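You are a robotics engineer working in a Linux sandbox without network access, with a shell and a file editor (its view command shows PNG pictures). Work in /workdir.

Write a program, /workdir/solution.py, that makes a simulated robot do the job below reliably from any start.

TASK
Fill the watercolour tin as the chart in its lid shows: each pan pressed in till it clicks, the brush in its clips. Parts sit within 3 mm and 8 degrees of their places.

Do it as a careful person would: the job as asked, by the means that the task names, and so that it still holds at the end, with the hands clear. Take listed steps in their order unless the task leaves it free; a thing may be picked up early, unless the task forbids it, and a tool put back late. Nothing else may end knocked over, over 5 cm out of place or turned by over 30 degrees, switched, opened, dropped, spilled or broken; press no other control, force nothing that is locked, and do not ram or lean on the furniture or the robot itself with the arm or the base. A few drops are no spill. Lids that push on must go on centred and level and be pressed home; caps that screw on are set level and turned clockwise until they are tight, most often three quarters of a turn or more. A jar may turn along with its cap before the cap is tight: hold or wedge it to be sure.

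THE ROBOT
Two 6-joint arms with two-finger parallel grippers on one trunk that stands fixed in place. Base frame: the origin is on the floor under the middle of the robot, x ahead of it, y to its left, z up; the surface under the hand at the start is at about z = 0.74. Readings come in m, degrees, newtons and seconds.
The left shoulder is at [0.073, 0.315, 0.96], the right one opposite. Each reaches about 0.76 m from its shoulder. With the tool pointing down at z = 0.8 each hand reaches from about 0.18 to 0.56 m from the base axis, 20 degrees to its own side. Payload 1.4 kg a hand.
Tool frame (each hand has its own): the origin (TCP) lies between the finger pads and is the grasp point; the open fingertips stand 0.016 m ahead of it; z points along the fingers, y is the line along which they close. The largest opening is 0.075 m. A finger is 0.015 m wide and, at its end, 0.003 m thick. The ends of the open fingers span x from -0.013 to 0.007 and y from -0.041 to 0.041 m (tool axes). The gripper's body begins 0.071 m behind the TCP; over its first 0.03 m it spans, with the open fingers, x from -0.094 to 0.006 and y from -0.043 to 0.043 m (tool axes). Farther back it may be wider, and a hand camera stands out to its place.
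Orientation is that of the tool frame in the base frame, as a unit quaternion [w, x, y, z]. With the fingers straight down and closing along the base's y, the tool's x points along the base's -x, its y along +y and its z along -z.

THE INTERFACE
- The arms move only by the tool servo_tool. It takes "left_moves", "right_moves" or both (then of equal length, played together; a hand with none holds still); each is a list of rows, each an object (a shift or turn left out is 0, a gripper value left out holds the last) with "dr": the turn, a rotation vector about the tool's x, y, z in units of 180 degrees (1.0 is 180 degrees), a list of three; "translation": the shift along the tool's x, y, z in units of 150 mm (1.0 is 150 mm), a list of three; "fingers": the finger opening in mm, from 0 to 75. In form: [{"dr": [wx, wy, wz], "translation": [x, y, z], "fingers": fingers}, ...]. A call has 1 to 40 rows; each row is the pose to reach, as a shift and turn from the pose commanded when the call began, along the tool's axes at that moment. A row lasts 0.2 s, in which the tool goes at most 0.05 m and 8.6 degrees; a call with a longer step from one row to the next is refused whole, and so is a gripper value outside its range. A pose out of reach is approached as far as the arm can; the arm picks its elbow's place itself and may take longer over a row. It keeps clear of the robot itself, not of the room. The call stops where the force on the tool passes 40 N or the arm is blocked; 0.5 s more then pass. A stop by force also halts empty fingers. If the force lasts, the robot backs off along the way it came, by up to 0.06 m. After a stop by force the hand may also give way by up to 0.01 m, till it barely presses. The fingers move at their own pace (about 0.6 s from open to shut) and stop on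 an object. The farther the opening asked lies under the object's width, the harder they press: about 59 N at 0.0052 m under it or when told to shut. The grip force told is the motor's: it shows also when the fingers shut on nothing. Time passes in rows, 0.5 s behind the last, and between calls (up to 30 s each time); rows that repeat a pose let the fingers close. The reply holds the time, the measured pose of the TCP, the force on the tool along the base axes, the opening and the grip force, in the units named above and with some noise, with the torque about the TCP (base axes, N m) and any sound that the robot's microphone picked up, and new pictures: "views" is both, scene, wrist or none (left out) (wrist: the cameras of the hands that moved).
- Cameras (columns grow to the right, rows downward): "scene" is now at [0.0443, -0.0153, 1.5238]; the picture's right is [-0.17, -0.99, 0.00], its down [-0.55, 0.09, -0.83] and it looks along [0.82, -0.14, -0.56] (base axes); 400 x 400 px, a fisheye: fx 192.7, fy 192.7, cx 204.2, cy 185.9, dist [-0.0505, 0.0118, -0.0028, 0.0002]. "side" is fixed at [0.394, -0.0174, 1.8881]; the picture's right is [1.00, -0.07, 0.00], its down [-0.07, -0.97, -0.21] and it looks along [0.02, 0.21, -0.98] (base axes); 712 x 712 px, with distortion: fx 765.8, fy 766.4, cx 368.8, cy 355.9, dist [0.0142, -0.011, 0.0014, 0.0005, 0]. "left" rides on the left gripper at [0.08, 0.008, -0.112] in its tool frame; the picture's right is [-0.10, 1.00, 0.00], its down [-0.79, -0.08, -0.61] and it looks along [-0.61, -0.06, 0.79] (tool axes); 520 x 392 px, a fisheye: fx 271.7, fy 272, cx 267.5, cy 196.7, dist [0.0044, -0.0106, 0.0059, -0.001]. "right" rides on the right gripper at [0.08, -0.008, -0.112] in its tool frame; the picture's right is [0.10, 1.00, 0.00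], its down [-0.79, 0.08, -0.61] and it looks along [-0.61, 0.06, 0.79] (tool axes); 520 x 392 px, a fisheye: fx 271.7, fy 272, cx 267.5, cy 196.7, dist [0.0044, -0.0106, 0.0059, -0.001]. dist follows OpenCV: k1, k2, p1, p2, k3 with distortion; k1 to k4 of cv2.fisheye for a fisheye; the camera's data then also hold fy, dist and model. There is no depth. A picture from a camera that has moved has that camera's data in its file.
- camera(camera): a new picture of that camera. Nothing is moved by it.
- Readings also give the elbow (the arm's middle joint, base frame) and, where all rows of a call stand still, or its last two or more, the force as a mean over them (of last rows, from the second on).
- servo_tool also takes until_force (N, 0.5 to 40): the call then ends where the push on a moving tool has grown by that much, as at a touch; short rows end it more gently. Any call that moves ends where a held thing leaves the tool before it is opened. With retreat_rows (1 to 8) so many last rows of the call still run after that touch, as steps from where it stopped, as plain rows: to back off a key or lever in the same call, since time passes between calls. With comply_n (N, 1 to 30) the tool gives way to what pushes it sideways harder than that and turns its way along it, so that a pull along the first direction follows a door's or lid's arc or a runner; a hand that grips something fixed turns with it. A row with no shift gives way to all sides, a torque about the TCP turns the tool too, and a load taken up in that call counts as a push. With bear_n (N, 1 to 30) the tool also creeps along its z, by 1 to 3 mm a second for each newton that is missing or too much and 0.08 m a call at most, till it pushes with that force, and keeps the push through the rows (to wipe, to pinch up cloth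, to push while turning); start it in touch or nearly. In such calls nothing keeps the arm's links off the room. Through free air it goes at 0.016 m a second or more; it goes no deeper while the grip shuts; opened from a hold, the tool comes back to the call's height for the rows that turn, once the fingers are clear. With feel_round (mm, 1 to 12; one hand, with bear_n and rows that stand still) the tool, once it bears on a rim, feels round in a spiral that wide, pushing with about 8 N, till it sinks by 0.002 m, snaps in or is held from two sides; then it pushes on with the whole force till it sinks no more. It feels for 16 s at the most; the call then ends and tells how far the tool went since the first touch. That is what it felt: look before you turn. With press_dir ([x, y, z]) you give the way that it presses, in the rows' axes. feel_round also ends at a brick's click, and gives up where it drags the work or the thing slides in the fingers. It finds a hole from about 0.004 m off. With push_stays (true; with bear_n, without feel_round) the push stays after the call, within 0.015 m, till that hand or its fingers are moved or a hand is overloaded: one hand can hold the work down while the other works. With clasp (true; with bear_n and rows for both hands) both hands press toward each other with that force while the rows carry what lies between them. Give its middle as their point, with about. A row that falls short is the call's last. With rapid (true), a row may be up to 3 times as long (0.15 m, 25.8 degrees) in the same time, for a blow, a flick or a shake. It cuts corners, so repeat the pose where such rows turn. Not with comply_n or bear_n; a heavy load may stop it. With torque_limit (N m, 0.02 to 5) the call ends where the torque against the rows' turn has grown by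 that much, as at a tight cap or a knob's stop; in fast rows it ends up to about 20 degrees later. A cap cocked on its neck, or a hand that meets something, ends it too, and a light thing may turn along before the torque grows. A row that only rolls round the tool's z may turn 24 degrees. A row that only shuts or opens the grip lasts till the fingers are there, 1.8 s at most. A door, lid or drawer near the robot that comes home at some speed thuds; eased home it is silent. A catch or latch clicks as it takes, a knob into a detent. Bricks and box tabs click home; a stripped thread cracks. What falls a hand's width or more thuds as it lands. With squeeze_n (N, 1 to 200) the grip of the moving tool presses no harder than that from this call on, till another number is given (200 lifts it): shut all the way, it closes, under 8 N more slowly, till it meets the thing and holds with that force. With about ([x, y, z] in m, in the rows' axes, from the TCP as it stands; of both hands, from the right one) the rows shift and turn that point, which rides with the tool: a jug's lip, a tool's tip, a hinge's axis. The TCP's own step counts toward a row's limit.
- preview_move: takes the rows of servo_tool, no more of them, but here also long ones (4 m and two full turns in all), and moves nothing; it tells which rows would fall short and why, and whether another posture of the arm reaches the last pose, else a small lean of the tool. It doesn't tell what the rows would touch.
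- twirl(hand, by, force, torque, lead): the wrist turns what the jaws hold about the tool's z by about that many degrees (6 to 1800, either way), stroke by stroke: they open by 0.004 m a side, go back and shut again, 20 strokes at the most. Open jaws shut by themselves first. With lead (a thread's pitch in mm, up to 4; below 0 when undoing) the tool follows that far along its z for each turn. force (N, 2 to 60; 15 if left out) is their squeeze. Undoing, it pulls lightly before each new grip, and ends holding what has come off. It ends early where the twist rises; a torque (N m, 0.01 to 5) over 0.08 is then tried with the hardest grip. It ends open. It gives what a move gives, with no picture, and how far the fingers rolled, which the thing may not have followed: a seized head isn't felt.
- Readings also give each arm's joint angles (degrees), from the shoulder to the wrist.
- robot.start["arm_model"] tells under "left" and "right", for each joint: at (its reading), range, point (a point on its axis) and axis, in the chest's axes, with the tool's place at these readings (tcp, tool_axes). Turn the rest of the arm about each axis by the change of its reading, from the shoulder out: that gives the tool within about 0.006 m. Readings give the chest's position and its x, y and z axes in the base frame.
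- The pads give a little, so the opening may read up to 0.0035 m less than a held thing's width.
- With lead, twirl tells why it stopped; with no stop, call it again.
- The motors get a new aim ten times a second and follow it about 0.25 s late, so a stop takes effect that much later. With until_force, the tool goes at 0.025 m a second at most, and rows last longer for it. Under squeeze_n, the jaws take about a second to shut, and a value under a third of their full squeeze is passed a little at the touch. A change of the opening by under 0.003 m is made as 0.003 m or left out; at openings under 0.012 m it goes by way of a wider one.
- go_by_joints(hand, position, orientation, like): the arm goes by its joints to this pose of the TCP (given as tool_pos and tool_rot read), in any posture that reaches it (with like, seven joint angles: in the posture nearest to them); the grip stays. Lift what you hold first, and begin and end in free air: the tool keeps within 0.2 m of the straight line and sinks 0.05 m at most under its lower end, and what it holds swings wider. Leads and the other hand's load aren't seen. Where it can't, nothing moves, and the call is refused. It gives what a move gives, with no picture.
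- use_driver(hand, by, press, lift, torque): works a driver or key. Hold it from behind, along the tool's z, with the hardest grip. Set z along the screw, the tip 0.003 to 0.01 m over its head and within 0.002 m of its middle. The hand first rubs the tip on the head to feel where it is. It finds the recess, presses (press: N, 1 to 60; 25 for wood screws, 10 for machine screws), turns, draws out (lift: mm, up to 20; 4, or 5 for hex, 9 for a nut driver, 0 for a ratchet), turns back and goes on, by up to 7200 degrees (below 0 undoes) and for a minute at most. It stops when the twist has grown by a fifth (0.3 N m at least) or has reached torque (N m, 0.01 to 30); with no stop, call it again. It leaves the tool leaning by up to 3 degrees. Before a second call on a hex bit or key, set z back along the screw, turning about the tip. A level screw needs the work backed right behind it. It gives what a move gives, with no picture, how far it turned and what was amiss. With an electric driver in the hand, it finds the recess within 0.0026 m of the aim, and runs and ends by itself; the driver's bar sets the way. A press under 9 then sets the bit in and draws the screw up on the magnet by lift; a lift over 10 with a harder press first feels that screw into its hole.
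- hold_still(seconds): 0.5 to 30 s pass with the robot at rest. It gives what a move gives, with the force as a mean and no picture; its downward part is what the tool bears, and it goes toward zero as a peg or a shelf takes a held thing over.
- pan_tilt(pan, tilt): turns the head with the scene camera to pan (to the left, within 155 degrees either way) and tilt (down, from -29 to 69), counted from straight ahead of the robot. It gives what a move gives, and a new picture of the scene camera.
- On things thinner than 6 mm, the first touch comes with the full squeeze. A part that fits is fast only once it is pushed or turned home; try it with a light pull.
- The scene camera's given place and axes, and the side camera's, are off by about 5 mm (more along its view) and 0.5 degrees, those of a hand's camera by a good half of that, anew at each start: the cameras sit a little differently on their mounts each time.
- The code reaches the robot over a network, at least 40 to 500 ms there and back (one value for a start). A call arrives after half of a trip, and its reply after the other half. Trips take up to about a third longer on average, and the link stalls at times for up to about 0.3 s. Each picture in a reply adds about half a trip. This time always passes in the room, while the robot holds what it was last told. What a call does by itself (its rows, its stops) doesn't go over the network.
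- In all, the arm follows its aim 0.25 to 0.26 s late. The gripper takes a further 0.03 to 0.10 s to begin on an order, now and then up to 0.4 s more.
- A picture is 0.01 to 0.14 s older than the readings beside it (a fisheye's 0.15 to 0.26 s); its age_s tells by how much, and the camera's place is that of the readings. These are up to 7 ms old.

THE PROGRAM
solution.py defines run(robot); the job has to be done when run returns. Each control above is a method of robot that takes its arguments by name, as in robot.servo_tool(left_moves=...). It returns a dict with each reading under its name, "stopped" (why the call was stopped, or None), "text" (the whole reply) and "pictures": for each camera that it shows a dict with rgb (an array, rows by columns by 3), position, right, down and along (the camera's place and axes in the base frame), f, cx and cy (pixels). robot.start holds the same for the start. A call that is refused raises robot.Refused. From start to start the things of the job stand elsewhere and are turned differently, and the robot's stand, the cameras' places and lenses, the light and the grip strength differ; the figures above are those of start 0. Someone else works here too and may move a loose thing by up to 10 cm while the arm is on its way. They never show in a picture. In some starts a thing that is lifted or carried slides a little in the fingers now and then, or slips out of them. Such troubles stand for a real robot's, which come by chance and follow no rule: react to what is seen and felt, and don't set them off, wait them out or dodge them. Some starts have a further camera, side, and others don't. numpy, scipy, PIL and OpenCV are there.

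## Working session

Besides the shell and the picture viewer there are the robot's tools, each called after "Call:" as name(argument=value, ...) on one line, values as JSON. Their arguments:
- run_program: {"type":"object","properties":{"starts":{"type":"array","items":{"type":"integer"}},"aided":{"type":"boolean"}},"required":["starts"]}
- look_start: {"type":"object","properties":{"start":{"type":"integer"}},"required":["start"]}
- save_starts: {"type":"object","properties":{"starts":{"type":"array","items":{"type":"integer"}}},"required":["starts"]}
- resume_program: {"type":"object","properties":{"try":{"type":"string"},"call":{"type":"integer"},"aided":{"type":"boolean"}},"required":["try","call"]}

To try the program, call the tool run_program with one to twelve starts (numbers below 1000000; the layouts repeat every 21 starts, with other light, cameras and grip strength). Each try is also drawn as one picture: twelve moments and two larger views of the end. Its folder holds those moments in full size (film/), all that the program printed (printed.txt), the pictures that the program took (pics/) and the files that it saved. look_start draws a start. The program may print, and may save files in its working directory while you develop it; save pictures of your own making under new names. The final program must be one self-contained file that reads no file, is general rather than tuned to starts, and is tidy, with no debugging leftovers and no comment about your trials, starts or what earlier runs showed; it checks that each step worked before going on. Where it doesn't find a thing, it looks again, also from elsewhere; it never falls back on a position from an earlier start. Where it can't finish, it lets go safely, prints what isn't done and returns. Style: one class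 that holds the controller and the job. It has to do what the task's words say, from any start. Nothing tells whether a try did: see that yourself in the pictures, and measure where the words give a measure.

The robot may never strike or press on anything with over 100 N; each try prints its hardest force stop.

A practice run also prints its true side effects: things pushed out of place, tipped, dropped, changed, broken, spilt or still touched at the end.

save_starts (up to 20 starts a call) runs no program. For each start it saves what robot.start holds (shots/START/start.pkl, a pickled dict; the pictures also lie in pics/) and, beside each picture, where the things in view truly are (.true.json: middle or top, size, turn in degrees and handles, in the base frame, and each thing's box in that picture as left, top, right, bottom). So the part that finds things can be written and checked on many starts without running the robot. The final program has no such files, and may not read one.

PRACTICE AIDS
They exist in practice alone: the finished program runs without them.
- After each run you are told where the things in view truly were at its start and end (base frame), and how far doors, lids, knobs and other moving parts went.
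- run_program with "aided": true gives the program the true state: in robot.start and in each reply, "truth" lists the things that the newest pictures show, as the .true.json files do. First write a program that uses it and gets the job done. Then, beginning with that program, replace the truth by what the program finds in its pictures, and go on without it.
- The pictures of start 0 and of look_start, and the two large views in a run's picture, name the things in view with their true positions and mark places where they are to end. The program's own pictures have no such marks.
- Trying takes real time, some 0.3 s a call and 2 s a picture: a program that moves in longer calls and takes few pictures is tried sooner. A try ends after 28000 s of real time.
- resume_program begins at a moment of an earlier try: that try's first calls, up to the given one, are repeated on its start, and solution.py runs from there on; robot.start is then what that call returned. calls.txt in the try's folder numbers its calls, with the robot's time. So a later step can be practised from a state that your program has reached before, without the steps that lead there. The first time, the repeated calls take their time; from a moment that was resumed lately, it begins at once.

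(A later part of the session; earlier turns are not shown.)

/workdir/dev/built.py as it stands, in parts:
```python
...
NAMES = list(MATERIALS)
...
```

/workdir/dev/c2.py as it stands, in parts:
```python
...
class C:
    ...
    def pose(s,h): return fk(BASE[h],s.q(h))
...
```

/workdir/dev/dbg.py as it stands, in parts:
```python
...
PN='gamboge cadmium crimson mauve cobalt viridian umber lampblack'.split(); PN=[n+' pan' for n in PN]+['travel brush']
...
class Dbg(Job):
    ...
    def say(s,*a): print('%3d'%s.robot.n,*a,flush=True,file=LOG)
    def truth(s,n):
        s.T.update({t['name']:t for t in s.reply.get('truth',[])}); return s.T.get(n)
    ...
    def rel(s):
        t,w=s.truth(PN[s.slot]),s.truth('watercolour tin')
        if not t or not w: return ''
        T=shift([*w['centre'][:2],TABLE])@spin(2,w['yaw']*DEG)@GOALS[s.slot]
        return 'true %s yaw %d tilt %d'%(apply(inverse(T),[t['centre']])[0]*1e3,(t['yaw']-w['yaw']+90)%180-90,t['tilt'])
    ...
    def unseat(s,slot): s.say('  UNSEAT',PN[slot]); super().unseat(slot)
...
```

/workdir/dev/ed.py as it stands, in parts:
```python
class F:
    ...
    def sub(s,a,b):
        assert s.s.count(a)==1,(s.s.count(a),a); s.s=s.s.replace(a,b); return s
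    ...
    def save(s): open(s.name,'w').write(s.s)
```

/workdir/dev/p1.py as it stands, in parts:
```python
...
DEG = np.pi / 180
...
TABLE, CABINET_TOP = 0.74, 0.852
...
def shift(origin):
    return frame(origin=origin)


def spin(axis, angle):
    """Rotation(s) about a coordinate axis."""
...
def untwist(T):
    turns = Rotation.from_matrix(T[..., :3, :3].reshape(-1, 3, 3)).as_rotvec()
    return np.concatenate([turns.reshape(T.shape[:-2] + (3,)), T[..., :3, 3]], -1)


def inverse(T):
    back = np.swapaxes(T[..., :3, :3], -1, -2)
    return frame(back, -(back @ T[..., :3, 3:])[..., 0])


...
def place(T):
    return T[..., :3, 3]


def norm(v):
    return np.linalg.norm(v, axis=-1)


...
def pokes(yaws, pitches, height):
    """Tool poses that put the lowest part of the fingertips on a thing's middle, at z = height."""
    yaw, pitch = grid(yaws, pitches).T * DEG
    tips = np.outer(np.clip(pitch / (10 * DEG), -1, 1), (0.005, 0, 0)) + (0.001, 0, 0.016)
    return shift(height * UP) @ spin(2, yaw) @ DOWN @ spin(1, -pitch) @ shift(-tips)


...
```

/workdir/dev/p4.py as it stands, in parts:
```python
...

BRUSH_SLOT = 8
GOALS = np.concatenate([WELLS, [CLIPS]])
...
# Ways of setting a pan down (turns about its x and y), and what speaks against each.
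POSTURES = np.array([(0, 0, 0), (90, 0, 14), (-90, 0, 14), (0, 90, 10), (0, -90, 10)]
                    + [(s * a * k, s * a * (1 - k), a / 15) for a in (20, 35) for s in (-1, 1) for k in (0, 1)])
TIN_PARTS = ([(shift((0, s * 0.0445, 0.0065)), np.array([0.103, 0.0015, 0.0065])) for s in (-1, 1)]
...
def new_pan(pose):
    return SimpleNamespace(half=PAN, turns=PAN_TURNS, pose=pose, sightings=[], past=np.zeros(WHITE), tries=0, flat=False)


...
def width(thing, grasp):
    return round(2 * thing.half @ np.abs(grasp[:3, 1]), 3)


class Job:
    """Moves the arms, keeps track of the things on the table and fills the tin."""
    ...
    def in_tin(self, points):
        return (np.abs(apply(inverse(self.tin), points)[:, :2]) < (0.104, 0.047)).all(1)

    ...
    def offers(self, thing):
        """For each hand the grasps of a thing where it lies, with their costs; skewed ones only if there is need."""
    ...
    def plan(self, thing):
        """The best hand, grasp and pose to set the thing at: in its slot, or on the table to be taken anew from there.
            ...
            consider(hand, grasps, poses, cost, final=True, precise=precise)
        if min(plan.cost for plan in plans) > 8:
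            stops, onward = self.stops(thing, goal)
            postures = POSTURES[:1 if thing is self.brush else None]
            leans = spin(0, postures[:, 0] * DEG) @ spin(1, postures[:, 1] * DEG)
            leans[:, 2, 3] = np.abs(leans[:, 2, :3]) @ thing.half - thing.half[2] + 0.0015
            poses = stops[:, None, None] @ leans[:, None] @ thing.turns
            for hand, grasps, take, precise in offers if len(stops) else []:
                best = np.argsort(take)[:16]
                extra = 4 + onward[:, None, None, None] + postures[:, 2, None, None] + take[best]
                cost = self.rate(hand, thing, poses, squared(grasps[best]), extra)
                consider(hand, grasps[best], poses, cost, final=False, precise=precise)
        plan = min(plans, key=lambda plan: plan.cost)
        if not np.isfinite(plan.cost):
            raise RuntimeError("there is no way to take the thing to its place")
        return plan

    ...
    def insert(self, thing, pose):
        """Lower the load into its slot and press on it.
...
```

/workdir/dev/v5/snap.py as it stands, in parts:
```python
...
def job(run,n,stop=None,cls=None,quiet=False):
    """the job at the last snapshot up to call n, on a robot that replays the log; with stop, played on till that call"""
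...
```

```bash
cd /workdir; cat dev/dbg.py dev/snap.py dev/g8.py dev/end.py dev/lg.sh dev/head.txt; ls shots | tr '\n' ' '
```

```text
import time,sys,functools
from p4 import *
import rec
np.set_printoptions(suppress=True,linewidth=220,precision=1)
PN='gamboge cadmium crimson mauve cobalt viridian umber lampblack'.split(); PN=[n+' pan' for n in PN]+['travel brush']
LOG=None; LIMIT=2400; SNAP='st'
import snap
class Dbg(Job):
    def __init__(s,r):
        super().__init__(r); s.T={}; s.tag=''; s.stocking=False; s.t0=time.process_time()
        r.hook=lambda:dict(qc={h:v.copy() for h,v in s.aim.items()},tag=s.tag,state=s.state.copy(),mount=dict(s.mount),hand=s.hand,slot=s.slot,held=s.load.held.copy() if s.load else None,seated=set(s.seated))
    def say(s,*a): print('%3d'%s.robot.n,*a,flush=True,file=LOG)
    def truth(s,n):
        s.T.update({t['name']:t for t in s.reply.get('truth',[])}); return s.T.get(n)
    def err(s,pose):
        t=s.truth(PN[s.slot])
        return '' if not t else 'err %s tilt %.0f/%d'%((place(pose)-t['centre'])*1e3,np.degrees(np.arccos(np.clip(pose[2,2],-1,1))),t['tilt'])
    def rel(s):
        t,w=s.truth(PN[s.slot]),s.truth('watercolour tin')
        if not t or not w: return ''
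        T=shift([*w['centre'][:2],TABLE])@spin(2,w['yaw']*DEG)@GOALS[s.slot]
        return 'true %s yaw %d tilt %d'%(apply(inverse(T),[t['centre']])[0]*1e3,(t['yaw']-w['yaw']+90)%180-90,t['tilt'])
    def play(s,*a,**k):
        try: super().play(*a,**k)
        finally:
            s.truth('')
            if s.reply.get('heard'): s.say('   heard',s.reply['heard'])
            f=s.reply[s.hand+'_contact_force']
            if s.tag=='press' or norm(f)>12: s.say('   F',f,s.tag,s.reply[s.hand+'_tool_pos'][2],s.rel() if s.slot is not None else '')
    def prepare(s):
        s.tag='prep'; super().prepare(); s.say('edge %.3f'%s.edge,'tin',s.state[-3:]*(1e3,1e3,1/DEG),'chart',s.colours(),np.sort(s.chart,1)[:,1].min(),'cpu %.0f'%(time.process_time()-s.t0))
        for h in s.base: s.say(h,s.state[ARM_STATE[h]]/ARM_UNITS)
        s.say(' '.join('%s%d:%.0f(%.0f,%.0f)'%(NAMES[p.colour.argmin()][:3],len(p.sightings),np.sort(p.colour)[1]-p.colour.min(),*place(p.pose)[:2]*1e3) for p in s.pans),'brush',s.brush and place(s.brush.pose)*1e3)
    def plan(s,thing):
        p=super().plan(thing); q=s.reach(p.hand,p.pose@p.grasp); g=(p.pose@p.grasp)
        s.say('  plan',p.hand,'final' if p.final else 'stop','%.1f'%p.cost,'pitch %.0f'%np.degrees(-np.arcsin(g[2,0])),'w %.0f'%(width(thing,p.grasp)*1e3),'up %.2f'%p.pose[2,2],np.round(q/DEG)); return p
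    def handle(s,thing):
        s.tag='handle'; s.say('HANDLE',PN[s.slot],'t=%.0f'%s.reply['time'],s.err(thing.pose)); super().handle(thing)
    def fetch(s,thing):
        s.tag='fetch'; super().fetch(thing); s.load and s.say('  held',place(s.load.held)*1e3,'gap',s.reply[s.hand+'_finger_gap'],s.load.precise)
    def deliver(s):
        s.tag='deliver'; super().deliver(); s.say('  DONE' if s.slot in s.seated else '  left',PN[s.slot],s.rel())
    def measure(s,thing,view,*a):
        s.truth(''); ok=super().measure(thing,view,*a)
        if s.stocking:
            if not ok: s.say('  gone',NAMES[thing.colour.argmin()],place(thing.pose)*1e3)
        else: s.say('  meas',ok,s.err(thing.pose),'misfit %.3f'%thing.sightings[-1].misfit if thing is not s.brush and thing.sightings else '')
        return ok
    def poke(s,thing):
        s.tag='poke'; s.say('  POKE',s.rel()); super().poke(thing); s.say('  DONE' if s.slot in s.seated else '  left',PN[s.slot],s.rel())
    def review(s,thing):
        super().review(thing); t=s.assign().get(s.slot)
        if s.slot not in s.seated: s.say('  review',t and s.err(t.pose),t and s.slot<8 and s.in_well(t,s.slot))
    def unseat(s,slot): s.say('  UNSEAT',PN[slot]); super().unseat(slot)
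    def in_clips(s,view):
        import p4; tb=p4.track_brush
        def spy(v,g,sp): f=tb(v,g,sp); s.say('  clips',f.sides,f.ends,place(inverse(g)@f.pose)*1e3,s.rel()); return f
        p4.track_brush=spy
        try: return super().in_clips(view)
        finally: p4.track_brush=tb
    def advance(s):
        if SNAP: snap.dump(s,SNAP+'/%d.pkl'%s.robot.n)
        if s.reply['time']>LIMIT: s.say('TIME LIMIT'); return False
        return super().advance()
    def track_load(s,view):
        super().track_load(view); t=s.truth(PN[s.slot]); T=s.tool(s.hand); l=s.load
        s.say('  load',place(l.held)*1e3,'turn',untwist(l.held@inverse(l.grasped))[:3]/DEG,*(['true',apply(inverse(T),[t['centre']])[0]*1e3,'tilt %.0f/%d'%(np.degrees(np.arccos(np.clip((T@l.held)[2,2],-1,1))),t['tilt'])] if t else []))
    def settle(s,goal):
        s.ns+=1; q=s.joints(s.hand); super().settle(goal); s.say('    settle',np.array2string((goal-q)/DEG,precision=2),np.array2string((s.joints(s.hand)-goal)/DEG,precision=2))
    def line_up(s,target,held,hover,slack):
        s.ns=0; super().line_up(target,held,hover,slack); P=s.tool(s.hand)@held; s.goal=target
        G=s.tool(s.hand,s.sunk(s.joints(s.hand),held,target[2,3]+hover-.004))@held
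        s.say('  line %.0f n%d'%(hover*1e3,s.ns),(place(G)-place(target))[:2]*1e3,'z %.1f'%((P[2,3]-target[2,3])*1e3),untwist(inverse(target)@P)[:3]/DEG)
    def sink(s,target,held):
        n=s.robot.n; super().sink(target,held); P=s.tool(s.hand)@held
        s.say('  sink n%d'%(s.robot.n-n),(place(P)-place(target))*1e3,s.rel() if s.load else '')
    def press(s,*a):
        tag,s.tag=s.tag,'press'
        try: return super().press(*a)
        finally: s.tag=tag
    def see_tin(s,view,search=False):
        a=s.tin; r=super().see_tin(view,search)
        if r is None and (search or s.tag=='deliver'): s.say('  no tin',search)
        elif norm(place(a)-place(s.tin))>.004: s.say('  tin moved',(place(s.tin)-place(a))*1e3)
        return r
    def take_stock(s,view,around=None):
        old=list(s.pans); s.stocking=True; super().take_stock(view,around); s.stocking=False; new=[p for p in s.pans if not any(p is o for o in old)]
        if s.tag!='prep' and (around is None or new): s.say('  stock',place(view.pose)*1e3,['%s(%.0f,%.0f)'%(NAMES[p.colour.argmin()][:3],*place(p.pose)[:2]*1e3) for p in new])
    def recover(s): s.tag='recover'; s.say('RECOVER'); super().recover()
def run(robot,cls=None):
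    global LOG
    import p4,traceback
    LOG=open('dbg.txt','w')
    j=(cls or Dbg)(rec.Rec(robot)); p4.print=j.say
    try: j.run()
    except Exception: LOG.write(traceback.format_exc()); print(traceback.format_exc()[-300:])
    j.say('t=%.0f cpu %.0f'%(j.reply['time'],time.process_time()-j.t0)); print('seated',sorted(j.seated),'tries',j.tries)
def restore(s,run,n):
    x=rec.load('/workdir/runs/'+run)[n+1][3]
    s.aim,s.state,s.mount,s.hand,s.seated=x['qc'],x['state'],x['mount'],x['hand'],x['seated']
    s.doubt=s.doubt*0.01; s.doubt[-3:,-3:]=np.diag([.001,.001,.01])**2; s.edge=0.62; s.tries[0]=1
import pickle,zlib,io,os,numpy as np,rec,cv2
def dump(job,path):
    class P(pickle.Pickler):
        def persistent_id(s,o):
            if isinstance(o,np.ndarray) and o.ndim>=2 and o.shape[0]>=392 and o.shape[1]>=400:
                if o.ndim==2: return ('free',o.shape,zlib.compress(np.packbits(o).tobytes(),1))
                return ('rgb',zlib.crc32(np.ascontiguousarray(o[::8,::8]).tobytes())) if o.shape[2]==3 else ('none',)
    os.makedirs(os.path.dirname(path),exist_ok=True)
    with open(path,'wb') as f: P(f).dump({k:v for k,v in job.__dict__.items() if k not in('robot','play')})
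_C={}
def log(run):
    if run not in _C:
        _C.clear(); L=rec.load(run); idx={}
        for n,e in enumerate(L):
            for k,p in e[2]['pictures'].items(): idx[zlib.crc32(np.ascontiguousarray(cv2.imdecode(p['png'],1)[::8,::8]).tobytes())]=p['png']
        _C[run]=L,idx
    return _C[run]
def load(run,n):
    L,idx=log(run); ns=sorted(int(f[:-4]) for f in os.listdir(run+'/st')); n=max(k for k in ns if k<=n); got={}
    class U(pickle.Unpickler):
        def persistent_load(s,p):
            if p[0]=='free': return np.unpackbits(np.frombuffer(zlib.decompress(p[2]),np.uint8))[:p[1][0]*p[1][1]].reshape(p[1])
            if p[0]=='rgb':
                if p[1] not in got: got[p[1]]=cv2.imdecode(idx[p[1]],1) if p[1] in idx else None
                return got[p[1]]
    return n,U(open(run+'/st/%d.pkl'%n,'rb')).load()
class Stop(BaseException): pass
class Replay:
    class Refused(Exception): pass
    def __init__(s,run,n=0,stop=10**9):
        s.L=log(run)[0]; s.n=n; s.stop=stop; s.start=rec.unpack(s.L[0][2]); s.hook=None
    def __getattr__(s,name):
        def call(**kw):
            if s.n>=s.stop or s.n+1>=len(s.L) or s.L[s.n+1][0]!=name: raise Stop
            s.n+=1; r=s.L[s.n][2]
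            if 'refused' in r: raise s.Refused(r['refused'])
            return rec.unpack(r)
        return call
def job(run,n,stop=None,cls=None,quiet=False):
    """the job at the last snapshot up to call n, on a robot that replays the log; with stop, played on till that call"""
    import dbg,p4,sys
    run='/workdir/runs/'+run; dbg.LOG=open('/dev/null','w') if quiet else sys.stdout; dbg.SNAP=None
    n,st=load(run,n); j=(cls or dbg.Dbg)(Replay(run,n,stop or 10**9)); j.__dict__.update(st); p4.print=j.say
    for t in j.pans+[j.brush]:
        if t and not hasattr(t,'tries'): t.tries=0; t.flat=False; t.precise=True
    if stop:
        try:
            while j.attempt(j.advance): pass
        except Stop: pass
    return j
if __name__=='__main__':
    import dbg,p4,sys
    for run in sys.argv[1:]:
        run='/workdir/runs/'+run; dbg.LOG=open('/dev/null','w'); dbg.SNAP=run+'/st'; j=dbg.Dbg(Replay(run)); p4.print=j.say
        try: j.run()
        except Stop: print('stopped')
        print(run,j.robot.n,len(j.robot.L))
import snap,dbg,p4,sys
from p4 import *
j=snap.job('032_start20',400,quiet=True); print(j.edge,j.state[-3:],j.seated,[(NAMES[p.colour.argmin()],place(p.pose).round(3)) for p in j.pans])
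j.load=None; j.slot=[s for s in range(8) if s not in j.seated][0]
q=np.array([[0.3,1.2,-.9,-.7,.2,.3],[0.3,.5,.2,-.7,.2,.3]]); j.state[9]=.014; print((j.reach('left',j.tool('left',q))-q)/DEG); j.state[9]=0.005
for at in [(.314,.019),(.30,.0),(.28,.1),(.36,0),(.36,.2),(.42,.2)]:
    out=[]
    for yaw in range(7,180,30):
        pan=new_pan(shift((*at,TABLE+.006))@spin(2,yaw*DEG)@spin(1,np.pi)); pan.colour=np.zeros(10)
        try: p=Job.plan(j,pan); out.append('%s%.0f/%.1f'%(p.hand[0],p.cost,p.pose[2,2]))
        except RuntimeError: out.append('none(%.0f)'%min(o[2].min() for o in j.offers(pan)))
    print(at,out,flush=True)
# end.py RUNPREFIX : judge aided runs from their logs
import sys,glob,rec,numpy as np,re
from p4 import *
PN='gamboge cadmium crimson mauve cobalt viridian umber lampblack'.split(); PN=[n+' pan' for n in PN]+['travel brush']
for run in sorted(glob.glob('/workdir/runs/'+sys.argv[1]+'*'),key=lambda r:int(r.split('start')[1])):
    L=rec.load(run); T={}
    for e in L: T.update({t['name']:t for t in e[2].get('truth',[])}) if 'refused' not in e[2] else 0
    w=T['watercolour tin']; TT=shift([*w['centre'][:2],TABLE])@spin(2,w['yaw']*DEG)
    off=np.array([apply(inverse(TT@GOALS[k]),[T[n]['centre']])[0] for k,n in enumerate(PN)])*1e3
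    txt=open(run+'/dbg.txt').read()
    print(run.split('/')[-1],'max xy %.1f z %s brush %s'%(norm(off[:8,:2]).max(),np.round(off[:8,2]).astype(int).max(),np.round(off[8],1)),txt.strip().split('\n')[-1],'|',[m[:40] for m in re.findall('failed: (.*)',txt) if 'not where' not in m])
#!/bin/bash
# lg.sh RUN [from [to]] [extra-show-regex]
r=$1; a=${2:-0}; b=${3:-99999}; hide=${4:-"settle|  load|  line|  meas|   F |RECOVER|  plan|  sink|  held"}
awk -v a=$a -v b=$b '($1+0>=a && $1+0<=b)' /workdir/runs/$r/dbg.txt | grep -v -E "$hide" | cut -c1-170
"""Fill a watercolour tin as the chart in its lid shows.

The hand cameras find the tin, the pans and the brush. Each view of the tin also calibrates the arm that took it.
A thing is gripped, lined up over its slot by eye and pressed home: a pan counts as done once it has clicked, the
brush once it is seen in its clips. What cannot go straight to its slot is set down and gripped anew.
"""
0 1 10 100 1000 1001 1002 1003 101 102 103 104 105 106 107 11 12 13 14 15 16 17 18 19 2 20 21 22 26 3 34 4 42 47 5 55 6 7 8 9 
```

```bash
cd /workdir/dev; cp p4.py v6/p4_before_flip.py; cat ed.py; sed -i 's/best = np.argsort(take)\[:16\]/best = np.argsort(take)[:NB]/' p4.py; sed -i 's/^BRUSH_SLOT = 8/BRUSH_SLOT = 8\nNB = 16/' p4.py
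cat > g9.py <<'E'
import snap,dbg,p4,sys,time
from p4 import *
j=snap.job('032_start20',400,quiet=True); print(j.edge,j.state[-3:],j.seated,[(NAMES[p.colour.argmin()],place(p.pose).round(3)) for p in j.pans])
j.load=None; j.slot=[s for s in range(8) if s not in j.seated][0]
for NB in (16,200):
  p4.NB=NB
  for at in [(.314,.019),(.36,.2)]:
    out=[]; t=time.time()
    for yaw in range(7,180,45):
        pan=new_pan(shift((*at,TABLE+.006))@spin(2,yaw*DEG)@spin(1,np.pi)); pan.colour=np.zeros(10)
        try: p=Job.plan(j,pan); g=pan.pose@p.grasp; g2=p.pose@p.grasp; out.append('%s%.0f/%.1f p%.0f>%.0f'%(p.hand[0],p.cost,p.pose[2,2],np.degrees(-np.arcsin(g[2,0])),np.degrees(-np.arcsin(g2[2,0]))))
        except RuntimeError: out.append('none(%.0f)'%min(o[2].min() for o in j.offers(pan)))
    print(NB,at,out,'%.1fs'%((time.time()-t)/4),flush=True)
for o in j.offers(pan):
    f=np.isfinite(o[2]); g=pan.pose@o[1][f]; print(o[0],[(int(np.degrees(-np.arcsin(a[2,0]))),round(c,1)) for a,c in zip(g,o[2][f].tolist())])
E
OPENBLAS_NUM_THREADS=1 python g9.py
```

```text
class F:
    def __init__(s,name): s.name='/workdir/dev/'+name; s.s=open(s.name).read()
    def sub(s,a,b):
        assert s.s.count(a)==1,(s.s.count(a),a); s.s=s.s.replace(a,b); return s
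    def between(s,a,b,new):
        assert s.s.count(a)==1,(s.s.count(a),a)
        i=s.s.index(a); k=s.s.index(b,i+1); s.s=s.s[:i]+new+s.s[k:]; return s
    def save(s): open(s.name,'w').write(s.s)
0.6900000000000002 [ 0.5 -0.1 -2.2] {0, 1, 2, 3, 6} [('pink', array([ 0.6, -0.2,  0.8])), ('green', array([0.6, 0.2, 0.8])), ('turquoise', array([0.6, 0.1, 0.8])), ('black', array([0.5, 0.1, 0.8])), ('blue', array([0.4, 0. , 0.7]))]
16 (0.314, 0.019) ['none(0)', 'none(0)', 'none(0)', 'none(0)'] 0.7s
16 (0.36, 0.2) ['none(0)', 'none(0)', 'none(0)', 'none(0)'] 0.6s
200 (0.314, 0.019) ['none(0)', 'none(0)', 'none(0)', 'none(0)'] 2.2s
200 (0.36, 0.2) ['none(0)', 'none(0)', 'none(0)', 'none(0)'] 2.4s
left [(-35, 1.1), (-28, 0.4), (-21, 0.4), (-14, 0.4), (-7, 0.4), (0, 0.4), (7, 0.4), (14, 0.7), (21, 1.3), (28, 2.1), (35, 3.1), (42, 4.4), (49, 6.6), (-35, 6.0), (-28, 1.6), (-21, 0.4), (-14, 0.4), (-7, 0.4), (0, 0.4), (6, 0.4), (13, 0.7), (20, 1.3), (27, 2.1), (34, 3.2), (41, 4.5), (48, 6.8), (-35, 1.1), (-28, 0.4), (-21, 0.4), (-14, 0.4), (-7, 0.4), (0, 0.4), (7, 0.4), (14, 0.7), (21, 1.3), (28, 2.1), (35, 3.1), (42, 4.4), (49, 6.6), (-35, 6.0), (-28, 1.6), (-21, 0.4), (-14, 0.4), (-7, 0.4), (0, 0.4), (6, 0.4), (13, 0.7), (20, 1.3), (27, 2.1), (34, 3.2), (41, 4.5), (48, 6.8)]
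right [(28, 2.1), (35, 2.9), (42, 4.2), (49, 6.2), (28, 2.1), (35, 2.9), (42, 4.2), (49, 6.2)]
```

```bash
cd /workdir/dev; python - <<'E'
from ed import F
F('p4.py').sub('''POSTURES = np.array([(0, 0, 0), (90, 0, 14), (-90, 0, 14), (0, 90, 10), (0, -90, 10)]
                    + [(s * a * k, s * a * (1 - k), a / 15) for a in (20, 35) for s in (-1, 1) for k in (0, 1)])''',
'''POSTURES = np.array([(0, 0, 0)] + [(s * x, s * y, cost) for s in (-1, 1) for x, y, cost in (
    (20, 0, 1.3), (35, 0, 2.3), (90, 0, 14), (105, 0, 18), (0, 20, 1.3), (0, 35, 2.3), (0, 90, 10), (0, 105, 12), (0, 113, 15))])''').save()
E
cat > g9.py <<'E'
import snap,dbg,p4,sys,time
from p4 import *
j=snap.job('032_start20',400,quiet=True)
j.load=None; j.slot=[s for s in range(8) if s not in j.seated][0]
for name,R,h in (('down',spin(1,np.pi),.006),('side',spin(1,np.pi/2),.0095),('end',spin(0,np.pi/2),.015)):
 for NB in (16,60):
  p4.NB=NB
  for at in [(.314,.019),(.36,.2)]:
    out=[]; t=time.time()
    for yaw in range(7,360,75):
        pan=new_pan(shift((*at,TABLE+h))@spin(2,yaw*DEG)@R); pan.colour=np.zeros(10)
        try: p=Job.plan(j,pan); g=pan.pose@p.grasp; g2=p.pose@p.grasp; out.append('%s%.0f/%.0f p%.0f>%.0f w%.0f'%(p.hand[0],p.cost,np.degrees(np.arccos(p.pose[2,2].clip(-1,1))),np.degrees(-np.arcsin(g[2,0])),np.degrees(-np.arcsin(g2[2,0])),1e3*width(pan,p.grasp)))
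        except RuntimeError: out.append('none(%.0f)'%min(o[2].min() for o in j.offers(pan)))
    print(name,NB,at,out,'%.1fs'%((time.time()-t)/5),flush=True)
E
OPENBLAS_NUM_THREADS=1 python g9.py
```

```text
down 16 (0.314, 0.019) ['none(0)', 'l26/113 p-21>46 w30', 'r26/113 p-21>46 w30', 'l24/105 p-28>47 w30', 'r26/113 p-21>46 w30'] 1.1s
down 16 (0.36, 0.2) ['r22/105 p42>-33 w30', 'r22/105 p42>-33 w30', 'r28/105 p42>-33 w19', 'r22/105 p42>-33 w30', 'r28/105 p42>-33 w19'] 1.3s
down 60 (0.314, 0.019) ['l25/105 p-28>47 w30', 'r22/105 p42>-33 w30', 'r23/105 p-35>40 w30', 'r22/105 p42>-33 w30', 'r22/105 p-35>40 w30'] 3.0s
down 60 (0.36, 0.2) ['r22/105 p42>-33 w30', 'r22/105 p42>-33 w30', 'l23/105 p42>-33 w30', 'r22/105 p42>-33 w30', 'l23/105 p42>-33 w30'] 3.5s
side 16 (0.314, 0.019) ['l10/35 p-28>27 w30', 'l10/35 p21>-34 w30', 'r11/35 p-21>34 w30', 'l10/35 p-28>27 w30', 'r11/35 p-21>34 w30'] 1.4s
side 16 (0.36, 0.2) ['l10/35 p-28>27 w30', 'l10/35 p-28>27 w30', 'l16/90 p-21>-21 w12', 'l10/35 p-28>27 w30', 'l11/35 p-21>34 w30'] 1.3s
side 60 (0.314, 0.019) ['l10/35 p-28>27 w30', 'l10/35 p21>-34 w30', 'r10/35 p21>-34 w30', 'r9/35 p21>-34 w30', 'r9/35 p21>-34 w30'] 2.9s
side 60 (0.36, 0.2) ['l10/35 p-35>20 w30', 'l10/35 p-35>20 w30', 'l10/35 p21>-34 w30', 'l10/35 p-35>20 w30', 'l11/35 p-28>27 w30'] 3.4s
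end 16 (0.314, 0.019) ['r9/35 p21>-34 w19', 'l11/35 p-28>27 w19', 'l9/35 p-35>20 w19', 'r10/35 p-28>27 w19', 'l10/35 p-28>27 w19'] 1.3s
end 16 (0.36, 0.2) ['l10/35 p-28>27 w19', 'l11/35 p-21>34 w19', 'l10/35 p-28>27 w19', 'l20/90 p-21>-21 w12', 'l9/35 p-35>20 w19'] 1.2s
end 60 (0.314, 0.019) ['r9/35 p21>-34 w19', 'l11/35 p-28>27 w19', 'l9/35 p-35>20 w19', 'r9/35 p21>-34 w19', 'r9/35 p21>-34 w19'] 2.7s
end 60 (0.36, 0.2) ['l9/35 p-35>20 w19', 'l10/35 p-35>20 w19', 'l9/35 p-35>20 w19', 'l9/35 p21>-34 w19', 'l9/35 p-35>20 w19'] 3.0s
```

```bash
cd /workdir/dev; sed -i 's/\[:NB\]/[:60]/; /^NB = 16/d' p4.py; cd ../runs/035_start104; ls; head -c 1500 printed.txt; grep -n -i -E "left the|thud|heard|click" calls.txt | cut -c1-200 | head -30; tail -3 calls.txt | cut -c1-200; cat /workdir/dev/rec.py
```

```text
calls.txt
film
film.png
pics
printed.txt
solution.py
A step failed: stopped in row 12 (left hand): the held thing left the tool; the commanded pose is now the measured one
A step failed: the fingers do not hold the thing
A step failed: stopped in row 1 (left hand): the held thing left the tool; the commanded pose is now the measured one
A step failed: the fingers do not hold the thing
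A step failed: stopped in row 1 (right hand): the held thing left the tool; the commanded pose is now the measured one
A step failed: the fingers do not hold the thing
A step failed: the thing is not where it was, or has another colour
A step failed: there is no way to take the thing to its place
A step failed: there is no way to take the thing to its place
A step failed: there is no way to take the thing to its place
A step failed: the thing is not where it was
A step failed: the thing is not where it was
A step failed: there is no way to take the thing to its place
A step failed: there is no way to take the thing to its place
A step failed: there is no way to take the thing to its place
A step failed: there is no way to take the thing to its place
A step failed: there is no way to take the thing to its place
A step failed: there is no way to take the thing to its place
A step failed: there is no way to take the thing to its place
A step failed: there is no way to take the thing to its place
A step failed: there is no way to take the thing to its place
A step failed: there is no way to take the thing to its place
A step failed: there is no way to659 1593.8 s servo_tool
660 1594.7 s servo_tool
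661 1599.7 s servo_tool
import pickle,cv2,numpy as np,copy,time
def pack(r):
    r=dict(r); P={}
    for k,p in (r.get('pictures') or {}).items():
        p=dict(p); p['png']=cv2.imencode('.png',p.pop('rgb'),[cv2.IMWRITE_PNG_COMPRESSION,1])[1]; P[k]=p
    r['pictures']=P; return r
def unpack(r):
    r=dict(r); r['pictures']={k:dict(p,rgb=cv2.imdecode(p['png'],1)) for k,p in r['pictures'].items()}; return r
class Rec:
    def __init__(s,robot,strip=False):
        s.r=robot; s.Refused=robot.Refused; s.f=open('log.pkl','wb'); s.n=0; s.strip=strip; s.note={}; s.hook=None
        pickle.dump(('start',{},pack(robot.start),{}),s.f); s.start=robot.start; s.last=robot.start
    def __getattr__(s,name):
        def call(**kw):
            try: r=getattr(s.r,name)(**kw)
            except s.Refused as e:
                pickle.dump((name,kw,{'refused':str(e),'pictures':{}},{}),s.f); s.n+=1; raise
            s.n+=1; s.last=r; pickle.dump((name,kw,pack(r),s.hook() if s.hook else {}),s.f); s.f.flush(); return r
        return call
def load(run):
    L=[]; f=open(run+'/log.pkl','rb')
    while True:
        try: L.append(pickle.load(f))
        except EOFError: return L
```

```bash
cd /workdir/runs/035_start104; head -3 calls.txt; ls pics | grep png | wc -l; ls pics | grep png | sed -n '1,400p' | tr '\n' ' ' | sed 's/.png//g' | cut -c1-2500; grep -c . calls.txt; awk '{print $4}' calls.txt | sort | uniq -c; grep -n go_by calls.txt | cut -d: -f2 | tr '\n' ';'
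```

```text
1 0.8 s go_by_joints
2 4.5 s servo_tool
3 5.3 s servo_tool
156
000_left 000_right 000_scene 000_side 003_left 006_left 011_right 014_right 016_scene 020_right 023_right 026_right 028_right 032_right 035_right 037_right 040_right 047_left 050_left 052_left 055_left 058_left 062_left 064_left 067_left 071_left 074_left 076_left 089_left 097_left 100_left 102_left 116_left 118_left 124_left 128_left 150_left 160_left 167_left 169_left 172_left 184_left 186_left 190_left 198_left 218_left 220_left 223_left 233_left 241_left 243_left 247_right 250_right 257_right 259_right 261_right 264_right 273_right 275_right 278_right 286_right 295_right 297_right 299_right 309_right 311_right 313_right 316_right 323_right 328_right 337_right 340_right 353_right 355_right 357_right 364_right 366_right 368_right 370_right 381_right 383_right 392_right 395_right 408_right 410_right 412_right 426_right 428_right 431_right 433_right 444_right 453_right 455_right 457_right 469_right 474_right 476_right 478_right 484_right 492_right 494_right 496_right 499_right 505_right 507_right 510_right 512_right 523_right 527_right 531_right 537_left 541_right 548_left 550_left 554_left 558_left 562_left 566_left 573_right 575_right 577_right 584_right 586_right 588_right 593_right 603_right 607_right 611_right 615_right 619_right 623_right 627_right 631_right 635_right 637_right 640_right 644_left 646_left 648_left 655_left 664_left 666_left 671_right 674_right 680_right 682_right 685_right 689_right 698_right 701_right 703_right 711_right 713_right 715_right 717_right 726_right 
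661
     35 go_by_joints
      1 pan_tilt
    625 servo_tool
1 0.8 s go_by_joints;7 11.8 s go_by_joints;14 23.6 s go_by_joints;32 73.8 s go_by_joints;67 171.7 s go_by_joints;69 174.4 s go_by_joints;126 325.4 s go_by_joints;128 328.1 s go_by_joints;200 517.9 s go_by_joints;242 619.0 s go_by_joints;244 621.6 s go_by_joints;414 1010.3 s go_by_joints;465 1140.2 s go_by_joints;469 1147.0 s go_by_joints;473 1153.7 s go_by_joints;475 1159.4 s go_by_joints;479 1173.3 s go_by_joints;483 1183.0 s go_by_joints;485 1189.7 s go_by_joints;491 1204.0 s go_by_joints;495 1215.4 s go_by_joints;499 1221.9 s go_by_joints;503 1230.5 s go_by_joints;507 1239.7 s go_by_joints;509 1246.4 s go_by_joints;542 1324.8 s go_by_joints;546 1331.3 s go_by_joints;550 1338.0 s go_by_joints;554 1344.6 s go_by_joints;558 1351.4 s go_by_joints;562 1358.1 s go_by_joints;566 1364.7 s go_by_joints;570 1371.2 s go_by_joints;578 1390.6 s go_by_joints;604 1463.0 s go_by_joints;
```

View /workdir/runs/035_start104/film.png

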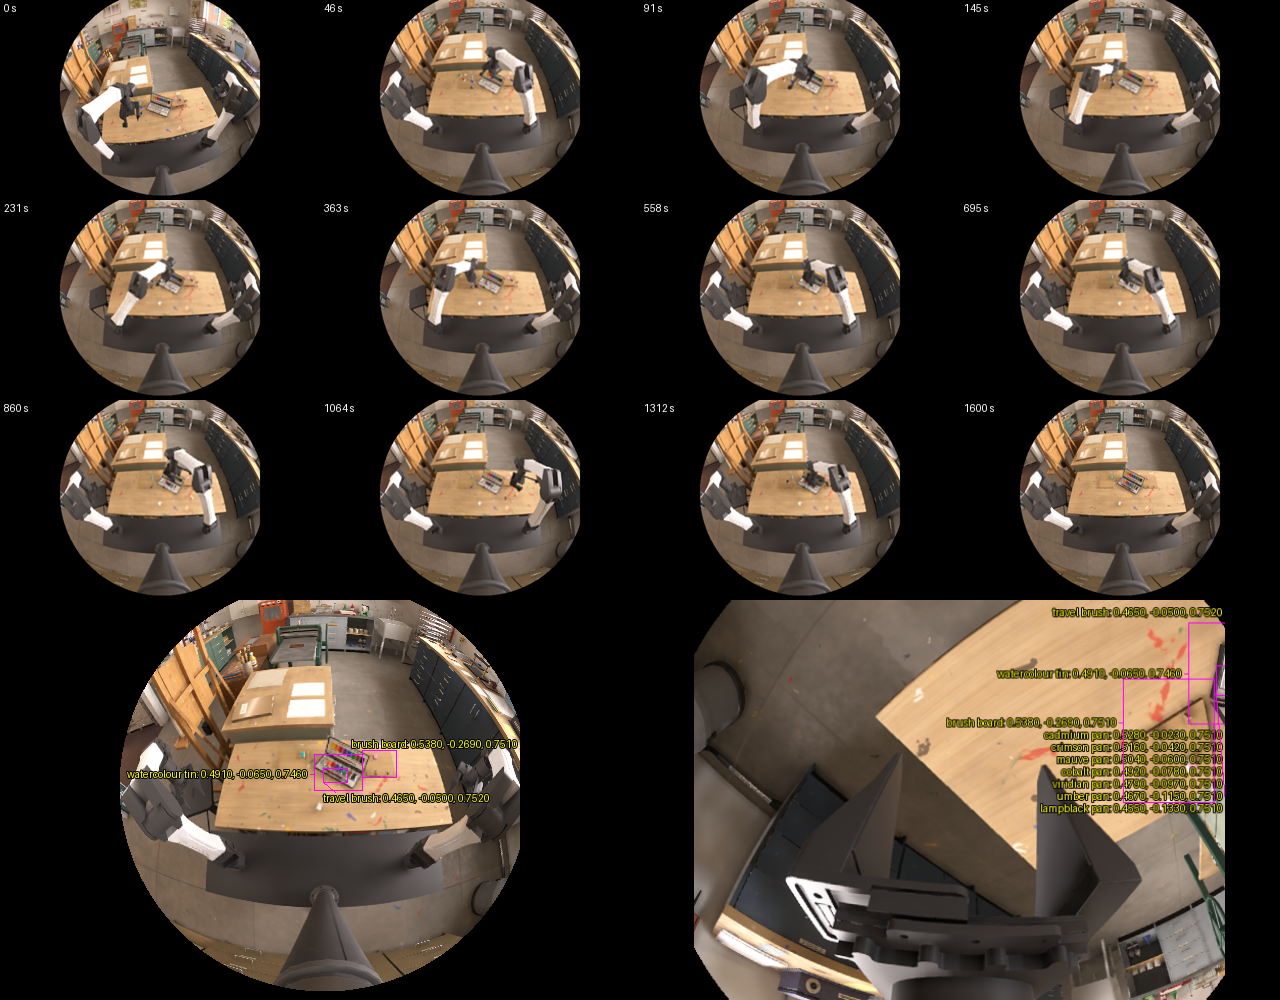

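```bash
cd /workdir/dev; cat > x4.py <<'E'
from dbg import *
import dbg
class Res(Dbg):
    tests=[3,7,0]
    def prepare(s):
        super().prepare(); w=s.truth('watercolour tin')
        for slot in range(9):
            t=s.truth(PN[slot]); T=shift([*w['centre'][:2],TABLE])@spin(2,w['yaw']*DEG)@GOALS[slot]
            if t and norm(place(T)-t['centre'])<.0025: s.seated.add(slot); s.clicked.add(slot)
        s.tries[list(s.seated)]=1; s.pans=[p for p in s.pans if not s.in_tin(place(p.pose)[None])[0]]
        if 8 in s.seated: s.brush=None
        s.say('seated',s.seated)
    def lifts_tin(s):
        import p4; tt=p4.track_tin; a=s.truth('watercolour tin')
        def spy(v,g,l):
            f=tt(v,g,l); s.say('   pull',f.good,f.count,f.shown,'%.0f'%f.score,untwist(inverse(s.tin)@f.pose)*(57,57,57,1e3,1e3,1e3),'guess',untwist(inverse(s.tin)@g)*(57,57,57,1e3,1e3,1e3)); return f
        p4.track_tin=spy
        try: r=super().lifts_tin()
        finally: p4.track_tin=tt
        s.say('  LIFTS',r,s.rel(),a,s.truth('watercolour tin')); return r
    def advance(s):
        if not s.load and len(s.seated-{8})==8 and s.tests:
            k=s.tests.pop(0); s.unseat(k); s.clicked.discard(k); s.pokes[k]=5
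        return super().advance()
E
cat > ../solution.py <<'E'
import sys,os; sys.path.insert(0,'/workdir/dev'); os.environ['OPENBLAS_NUM_THREADS']='1'
import dbg,x4
dbg.LIMIT=3400
def run(robot): dbg.run(robot,x4.Res)
E
```

```text
(no output)
```

Call:
resume_program(try="035_start104", call=465, aided=true)

```text
start 104: the program ran to its end; ended at 2073 s after 366 calls; force stops 0; side effects: none; picture: runs/038_start104/film.png
truly, at the start (base frame, m): watercolour tin middle [0.49, -0.064, 0.746], turned -124.0 degrees; travel brush middle [0.477, -0.269, 0.762], turned -90.0 degrees; gamboge pan middle [0.616, 0.168, 0.753], turned -61.0 degrees; cadmium pan middle [0.624, -0.289, 0.75], turned -17.0 degrees; crimson pan middle [0.552, 0.173, 0.754], turned 140.0 degrees; mauve pan middle [0.544, -0.291, 0.754], turned 130.0 degrees; cobalt pan middle [0.526, 0.091, 0.754], turned -64.0 degrees; viridian pan middle [0.604, 0.221, 0.754], turned -13.0 degrees; umber pan middle [0.522, -0.343, 0.754], turned -174.0 degrees; lampblack pan middle [0.465, 0.089, 0.754], turned 89.0 degrees; pan board middle [0.538, 0.15, 0.744], turned -90.0 degrees; turquoise pan middle [0.575, 0.1, 0.754], turned -90.0 degrees; watercolour tin lid middle [0.549, -0.103, 0.795], turned to 112.0 degrees (shut 0.0, open 112.0); brush board middle [0.539, -0.269, 0.751], turned -89.0 degrees; rose pan middle [0.569, -0.249, 0.754], turned -89.0 degrees
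truly, at the end (base frame, m): watercolour tin middle [0.485, -0.068, 0.746], turned -124.0 degrees; travel brush middle [0.459, -0.052, 0.752], turned -123.0 degrees; gamboge pan middle [0.534, -0.008, 0.751], turned -123.0 degrees; cadmium pan middle [0.522, -0.027, 0.751], turned -123.0 degrees; crimson pan middle [0.51, -0.045, 0.751], turned 56.0 degrees; mauve pan middle [0.497, -0.063, 0.751], turned -124.0 degrees; cobalt pan middle [0.485, -0.082, 0.751], turned -123.0 degrees; viridian pan middle [0.473, -0.1, 0.751], turned 56.0 degrees; umber pan middle [0.461, -0.118, 0.751], turned -124.0 degrees; lampblack pan middle [0.449, -0.137, 0.751], turned 57.0 degrees; brush board middle [0.538, -0.269, 0.751], turned -89.0 degrees
truly, parts that move: watercolour tin lid turns from 0 (shut) to 112 (open) degrees: 112 at the start, 110.9 to 112 on the way, 111 at the end; paper table etching paper drawer slides from 0 (shut) to 381 (open) mm: 0 at the start, 0 to 0 on the way, 0 at the end
seated [0, 1, 2, 3, 4, 5, 6, 7, 8] tries [7 1 1 2 1 1 1 4 1]
```

```bash
cd /workdir/dev; ./lg.sh 038_start104 0 9999 "settle|  load|  line|   F |RECOVER|  sink" | cut -c1-250
```

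```text
 48 edge 0.693 tin [ 490.6  -63.  -123.6] chart [0 1 2 3 4 5 6 7] 14.39466434085572 cpu 20
 48 left [-0.3  0.6  0.6  2.5  1.1  1.9  0.3 -1.  -0.  13.1 -0.   1.3]
 48 right [ 0.1  0.6 -0.3 -1.   0.7 -1.3 -0.2 -0.4  0.  -4.5 -2.8  2.3]
 48 pin3:19(569,-247) yel2:0(312,19) bla5:21(465,87) bro1:5(360,-201) tur3:22(575,99) bla1:4(508,502) yel1:0(601,528) brush [ 476.4 -267.4  761.6]
 48 seated {1, 2, 3, 4, 5}
 48 HANDLE gamboge pan t=1257 err [-1.8  0.   0.2] tilt 180/180
 50 A step failed: the thing is not where it was, or has another colour
 52 HANDLE gamboge pan t=1271 err [287.1 508.8   6.6] tilt 152/180
 54   gone black [508.3 502.  765.5]
 54   gone yellow [601.1 527.8 752.6]
 54 A step failed: the thing is not where it was, or has another colour
 56 HANDLE gamboge pan t=1283 err [-0.5  1.   0.3] tilt 180/180
 58   plan left stop 26.0 pitch -33 w 30 up -0.26 [-19.  49.  11. -56. -34.  76.]
 60   meas False err [-41.9  62.5   0.3] tilt 180/180 misfit 0.010
 60 A step failed: the thing is not where it was
 62 HANDLE lampblack pan t=1301 err [-0.1 -1.7  0.1] tilt 0/0
 64   plan right final 5.9 pitch 25 w 30 up 1.00 [ 20.  38.  14. -72.  14.  34.]
 68   meas True err [-1.6  3.1  0.1] tilt 0/0 misfit 0.017
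 71   meas True err [-2.1  4.6  0.2] tilt 0/0 misfit 0.016
 80   held [ 5.9 -0.  19.6] gap 0.0288 True
 80   plan right final 3.2 pitch 26 w 30 up 1.00 [ 20.  37.  15. -74.  15.  35.]
 83   plan right final 3.1 pitch 25 w 30 up 1.00 [ 20.  38.  15. -73.  14.  34.]
133   review err [-0.5 -0.1  0. ] tilt 27/25 False
133   left lampblack pan true [ 6.8 -1.7  3. ] yaw 0 tilt 25
133 HANDLE lampblack pan t=1474 err [-0.5 -0.1  0. ] tilt 27/25
135   plan right stop 7.2 pitch 21 w 30 up 1.00 [ 13.  25.  38. -69. -20. -71.]
137   meas True err [-0.3  0.5 -0. ] tilt 23/25 misfit 0.025
140   meas True err [0.6 0.3 0.1] tilt 22/25 misfit 0.041
146    pull True 46 55 32 [-0.8 -0.3  0.2  1.6 -0.1  0. ] guess [0. 0. 0. 0. 0. 0.]
146    pull True 46 55 32 [-0.8 -0.3  0.2  1.6 -0.1  0. ] guess [-0.3 -0.7 -0.1  4.4 -1.8 11.7]
146    pull True 46 55 32 [-0.8 -0.5  0.2  1.7 -0.  -0.2] guess [-0.3 -4.3 -0.1  6.6 -1.9  6.7]
146   LIFTS False true [11.5 -3.5 15. ] yaw 0 tilt 26 {'name': 'watercolour tin', 'centre': [0.491, -0.065, 0.746], 'size': [0.206, 0.092, 0.013], 'yaw': -123.0, 'tilt': 
146   held [ 4.8  0.1 18.1] gap 0.0288 False
146   plan right stop 6.2 pitch 20 w 30 up 1.00 [ 13.  25.  38. -68. -20. -71.]
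149   plan right stop 6.2 pitch 20 w 30 up 1.00 [ 13.  25.  38. -68. -20. -71.]
157   review err [ 0.1  1.1 -0.2] tilt 0/0 False
157   left lampblack pan true [148.7 -18.2  -5. ] yaw 62 tilt 0
157 HANDLE lampblack pan t=1538 err [ 0.1  1.1 -0.2] tilt 0/0
159   plan right final 1.4 pitch 5 w 30 up 1.00 [ 25.  51. -12. -43.   2.  33.]
161   meas True err [0.  0.2 0.1] tilt 1/0 misfit 0.040
163   meas True err [0.3 0.  0.1] tilt 1/0 misfit 0.058
167   held [-0.1 -0.  18.1] gap 0.029 True
167   plan right final 1.3 pitch 5 w 30 up 1.00 [ 25.  51. -12. -43.   2.  32.]
170   plan right final 1.3 pitch 4 w 30 up 1.00 [ 25.  52. -12. -42.   2.  33.]
181    heard snap
183   DONE lampblack pan true [-0.4 -1.7  0. ] yaw 0 tilt 0
183 HANDLE umber pan t=1601 err [-0.   0.9  0. ] tilt 0/0
186   plan right final 1.5 pitch 5 w 30 up 1.00 [ 26.  55. -19. -39.   2.  31.]
188   meas True err [ 0.1  0.2 -0. ] tilt 0/0 misfit 0.020
190   meas True err [ 0.4 -0.3  0.1] tilt 1/0 misfit 0.018
194   held [ 0.5 -0.  17.5] gap 0.029 True
194   plan right final 1.4 pitch 5 w 30 up 1.00 [ 26.  55. -19. -40.   2.  31.]
197   plan right final 1.5 pitch 5 w 30 up 1.00 [ 26.  56. -20. -39.   2.  31.]
212    heard snap
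214   DONE umber pan true [ 0.  -1.4  0. ] yaw 0 tilt 0
217   stock [ 281.4 -264.2 1002.7] ['yel(355,-43)']
217 HANDLE gamboge pan t=1682 err [ 0.2 -0.4  3.2] tilt 90/180
219   plan right stop 26.0 pitch -33 w 30 up -0.26 [ -7.  39.  34. -67.  32. -80.]
221   meas True err [0.6 3.3 0.1] tilt 180/180 misfit 0.017
223   meas True err [0.6 4.1 0.1] tilt 180/180 misfit 0.032
228   held [ 5.6  0.  15. ] gap 0.0288 False
228   plan right stop 21.8 pitch -32 w 30 up -0.26 [ -7.  39.  34. -67.  32. -81.]
231   plan right stop 21.8 pitch -32 w 30 up -0.26 [ -7.  39.  34. -67.  32. -81.]
239   review err [-0.6  1.5  0.5] tilt 90/90 False
239   left gamboge pan true [264.9 -42.7  -2. ] yaw 35 tilt 90
239 HANDLE gamboge pan t=1750 err [-0.6  1.5  0.5] tilt 90/90
241   plan right stop 13.2 pitch 20 w 30 up 0.82 [  4.  29.  32. -69. -18. -62.]
243   meas True err [-2.  -1.2  0.5] tilt 90/90 misfit 0.025
245   meas True err [-1.6 -1.8  0.5] tilt 90/90 misfit 0.032
250   held [-3.8 -0.  16.5] gap 0.029 False
250   plan right stop 12.7 pitch 20 w 30 up 0.82 [  4.  29.  32. -68. -18. -62.]
253   plan right stop 12.8 pitch 20 w 30 up 0.82 [  4.  29.  32. -68. -18. -62.]
260   review err [ 1.   0.  -0.4] tilt 0/0 False
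260   left gamboge pan true [325.5  34.8  -5. ] yaw 60 tilt 0
260 HANDLE gamboge pan t=1815 err [ 1.   0.  -0.4] tilt 0/0
262   plan right final 5.6 pitch 25 w 30 up 1.00 [ 30.  68. -42. -47.  11.  25.]
264   meas True err [ 1.8 -1.   0. ] tilt 0/0 misfit 0.038
267   meas True err [ 1.9 -2.5  0.1] tilt 0/0 misfit 0.048
271   held [ 5.7 -0.  18.5] gap 0.0288 True
271   plan right final 4.2 pitch 25 w 30 up 1.00 [ 30.  68. -43. -47.  11.  25.]
274   plan right final 4.3 pitch 25 w 30 up 1.00 [ 30.  69. -46. -45.  10.  25.]
288    heard snap
290   DONE gamboge pan true [-0.  -0.1  0. ] yaw 0 tilt 0
290   UNSEAT mauve pan
290 HANDLE mauve pan t=1895 err [1.7 2.3 0. ] tilt 0/0
293   plan right stop 7.7 pitch 10 w 30 up 1.00 [  7.  27.  34. -64. -10. -66.]
295   meas True err [0.4 1.4 2. ] tilt 0/0 misfit 0.109
297   meas True err [0.6 1.2 2. ] tilt 0/0 misfit 0.062
303    pull True 101 136 63 [-0.8 -0.1 -0.1  3.  -0.5  1.5] guess [0. 0. 0. 0. 0. 0.]
303    pull True 102 136 63 [-0.8 -0.1 -0.1  3.  -0.5  1.5] guess [-0.3 -0.3 -0.1  1.7 -0.6  1.6]
303    pull True 102 136 62 [-0.8 -0.1 -0.1  3.  -0.5  1.5] guess [-0.3  0.5 -0.1  1.2 -0.6  1.5]
304   LIFTS True true [-0.4 -0.5  0. ] yaw 1 tilt 0 {'name': 'watercolour tin', 'centre': [0.491, -0.065, 0.746], 'size': [0.206, 0.092, 0.013], 'yaw': -123.0, 'tilt': 0,
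305   UNSEAT lampblack pan
305 HANDLE lampblack pan t=1929 err [4.4 2.7 0. ] tilt 0/0
308   tin moved [-3.2 -3.2  0. ]
308   plan right stop 6.2 pitch -0 w 30 up 1.00 [ -6.  31.  29. -59.  -0. -53.]
310   meas True err [-0.2 -1.4  2. ] tilt 0/0 misfit 0.067
312   meas True err [-0.1 -1.3  2. ] tilt 0/0 misfit 0.069
318    pull True 51 62 34 [-0.7 -1.1  0.2  2.  -0.9  1.1] guess [0. 0. 0. 0. 0. 0.]
318    pull True 51 62 34 [-0.7 -1.1  0.2  2.  -0.9  1.1] guess [-0.2 -0.1 -0.2  1.6  0.3  2.7]
318    pull True 51 62 34 [-0.7 -1.2  0.2  2.  -0.9  1.1] guess [-0.2 -0.9 -0.2  2.1  0.3  1.5]
319   LIFTS True true [-0.5 -0.3  1. ] yaw 0 tilt 0 {'name': 'watercolour tin', 'centre': [0.489, -0.066, 0.746], 'size': [0.206, 0.092, 0.013], 'yaw': -124.0, 'tilt': 0,
320   UNSEAT gamboge pan
320 HANDLE gamboge pan t=1964 err [2.  1.1 0. ] tilt 0/0
323   plan right stop 13.2 pitch 5 w 30 up 0.94 [  4.  29.  31. -61.  -5. -63.]
325   meas True err [0.7 2.2 2. ] tilt 0/0 misfit 0.067
327   meas True err [0.7 2.3 2. ] tilt 0/0 misfit 0.106
332    pull True 97 129 60 [-0.7  0.3  0.5  2.4  1.2  1.4] guess [0. 0. 0. 0. 0. 0.]
332    pull True 98 129 60 [-0.7  0.3  0.5  2.4  1.2  1.4] guess [-0.1 -0.2  0.3  2.4 -0.1  1.8]
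332    pull True 98 129 59 [-0.7  0.3  0.5  2.4  1.2  1.4] guess [-0.1  0.4  0.3  2.  -0.1  1.1]
333   LIFTS True true [ 0.7 -0.9  0. ] yaw 1 tilt 1 {'name': 'watercolour tin', 'centre': [0.487, -0.066, 0.746], 'size': [0.206, 0.092, 0.013], 'yaw': -124.0, 'tilt': 0,
334 HANDLE travel brush t=1994 err [ 0.4  1.6 -0.4] tilt 0/4
337   plan right final 4.3 pitch 15 w 9 up 1.00 [ 32.  53. -14. -51.   6.  24.]
339   meas True err [ 1.4  0.5 -0.1] tilt 0/4 
341   meas True err [ 1.3  1.4 -0.2] tilt 0/4 
347   held [ 2.5 -0.  16.5] gap 0.0064 True
347   plan right final 2.4 pitch 15 w 9 up 1.00 [ 32.  53. -14. -51.   6.  24.]
350   plan right final 2.7 pitch 16 w 9 up 1.00 [ 32.  52. -13. -52.   6.  25.]
365   clips 50 2 [ 0.3 -0.   0. ] true [ 1.3 -0.5  0. ] yaw 1 tilt 19
365   DONE travel brush true [ 1.3 -0.5  0. ] yaw 1 tilt 19
366 The tin is filled.
366 t=2073 cpu 101
```

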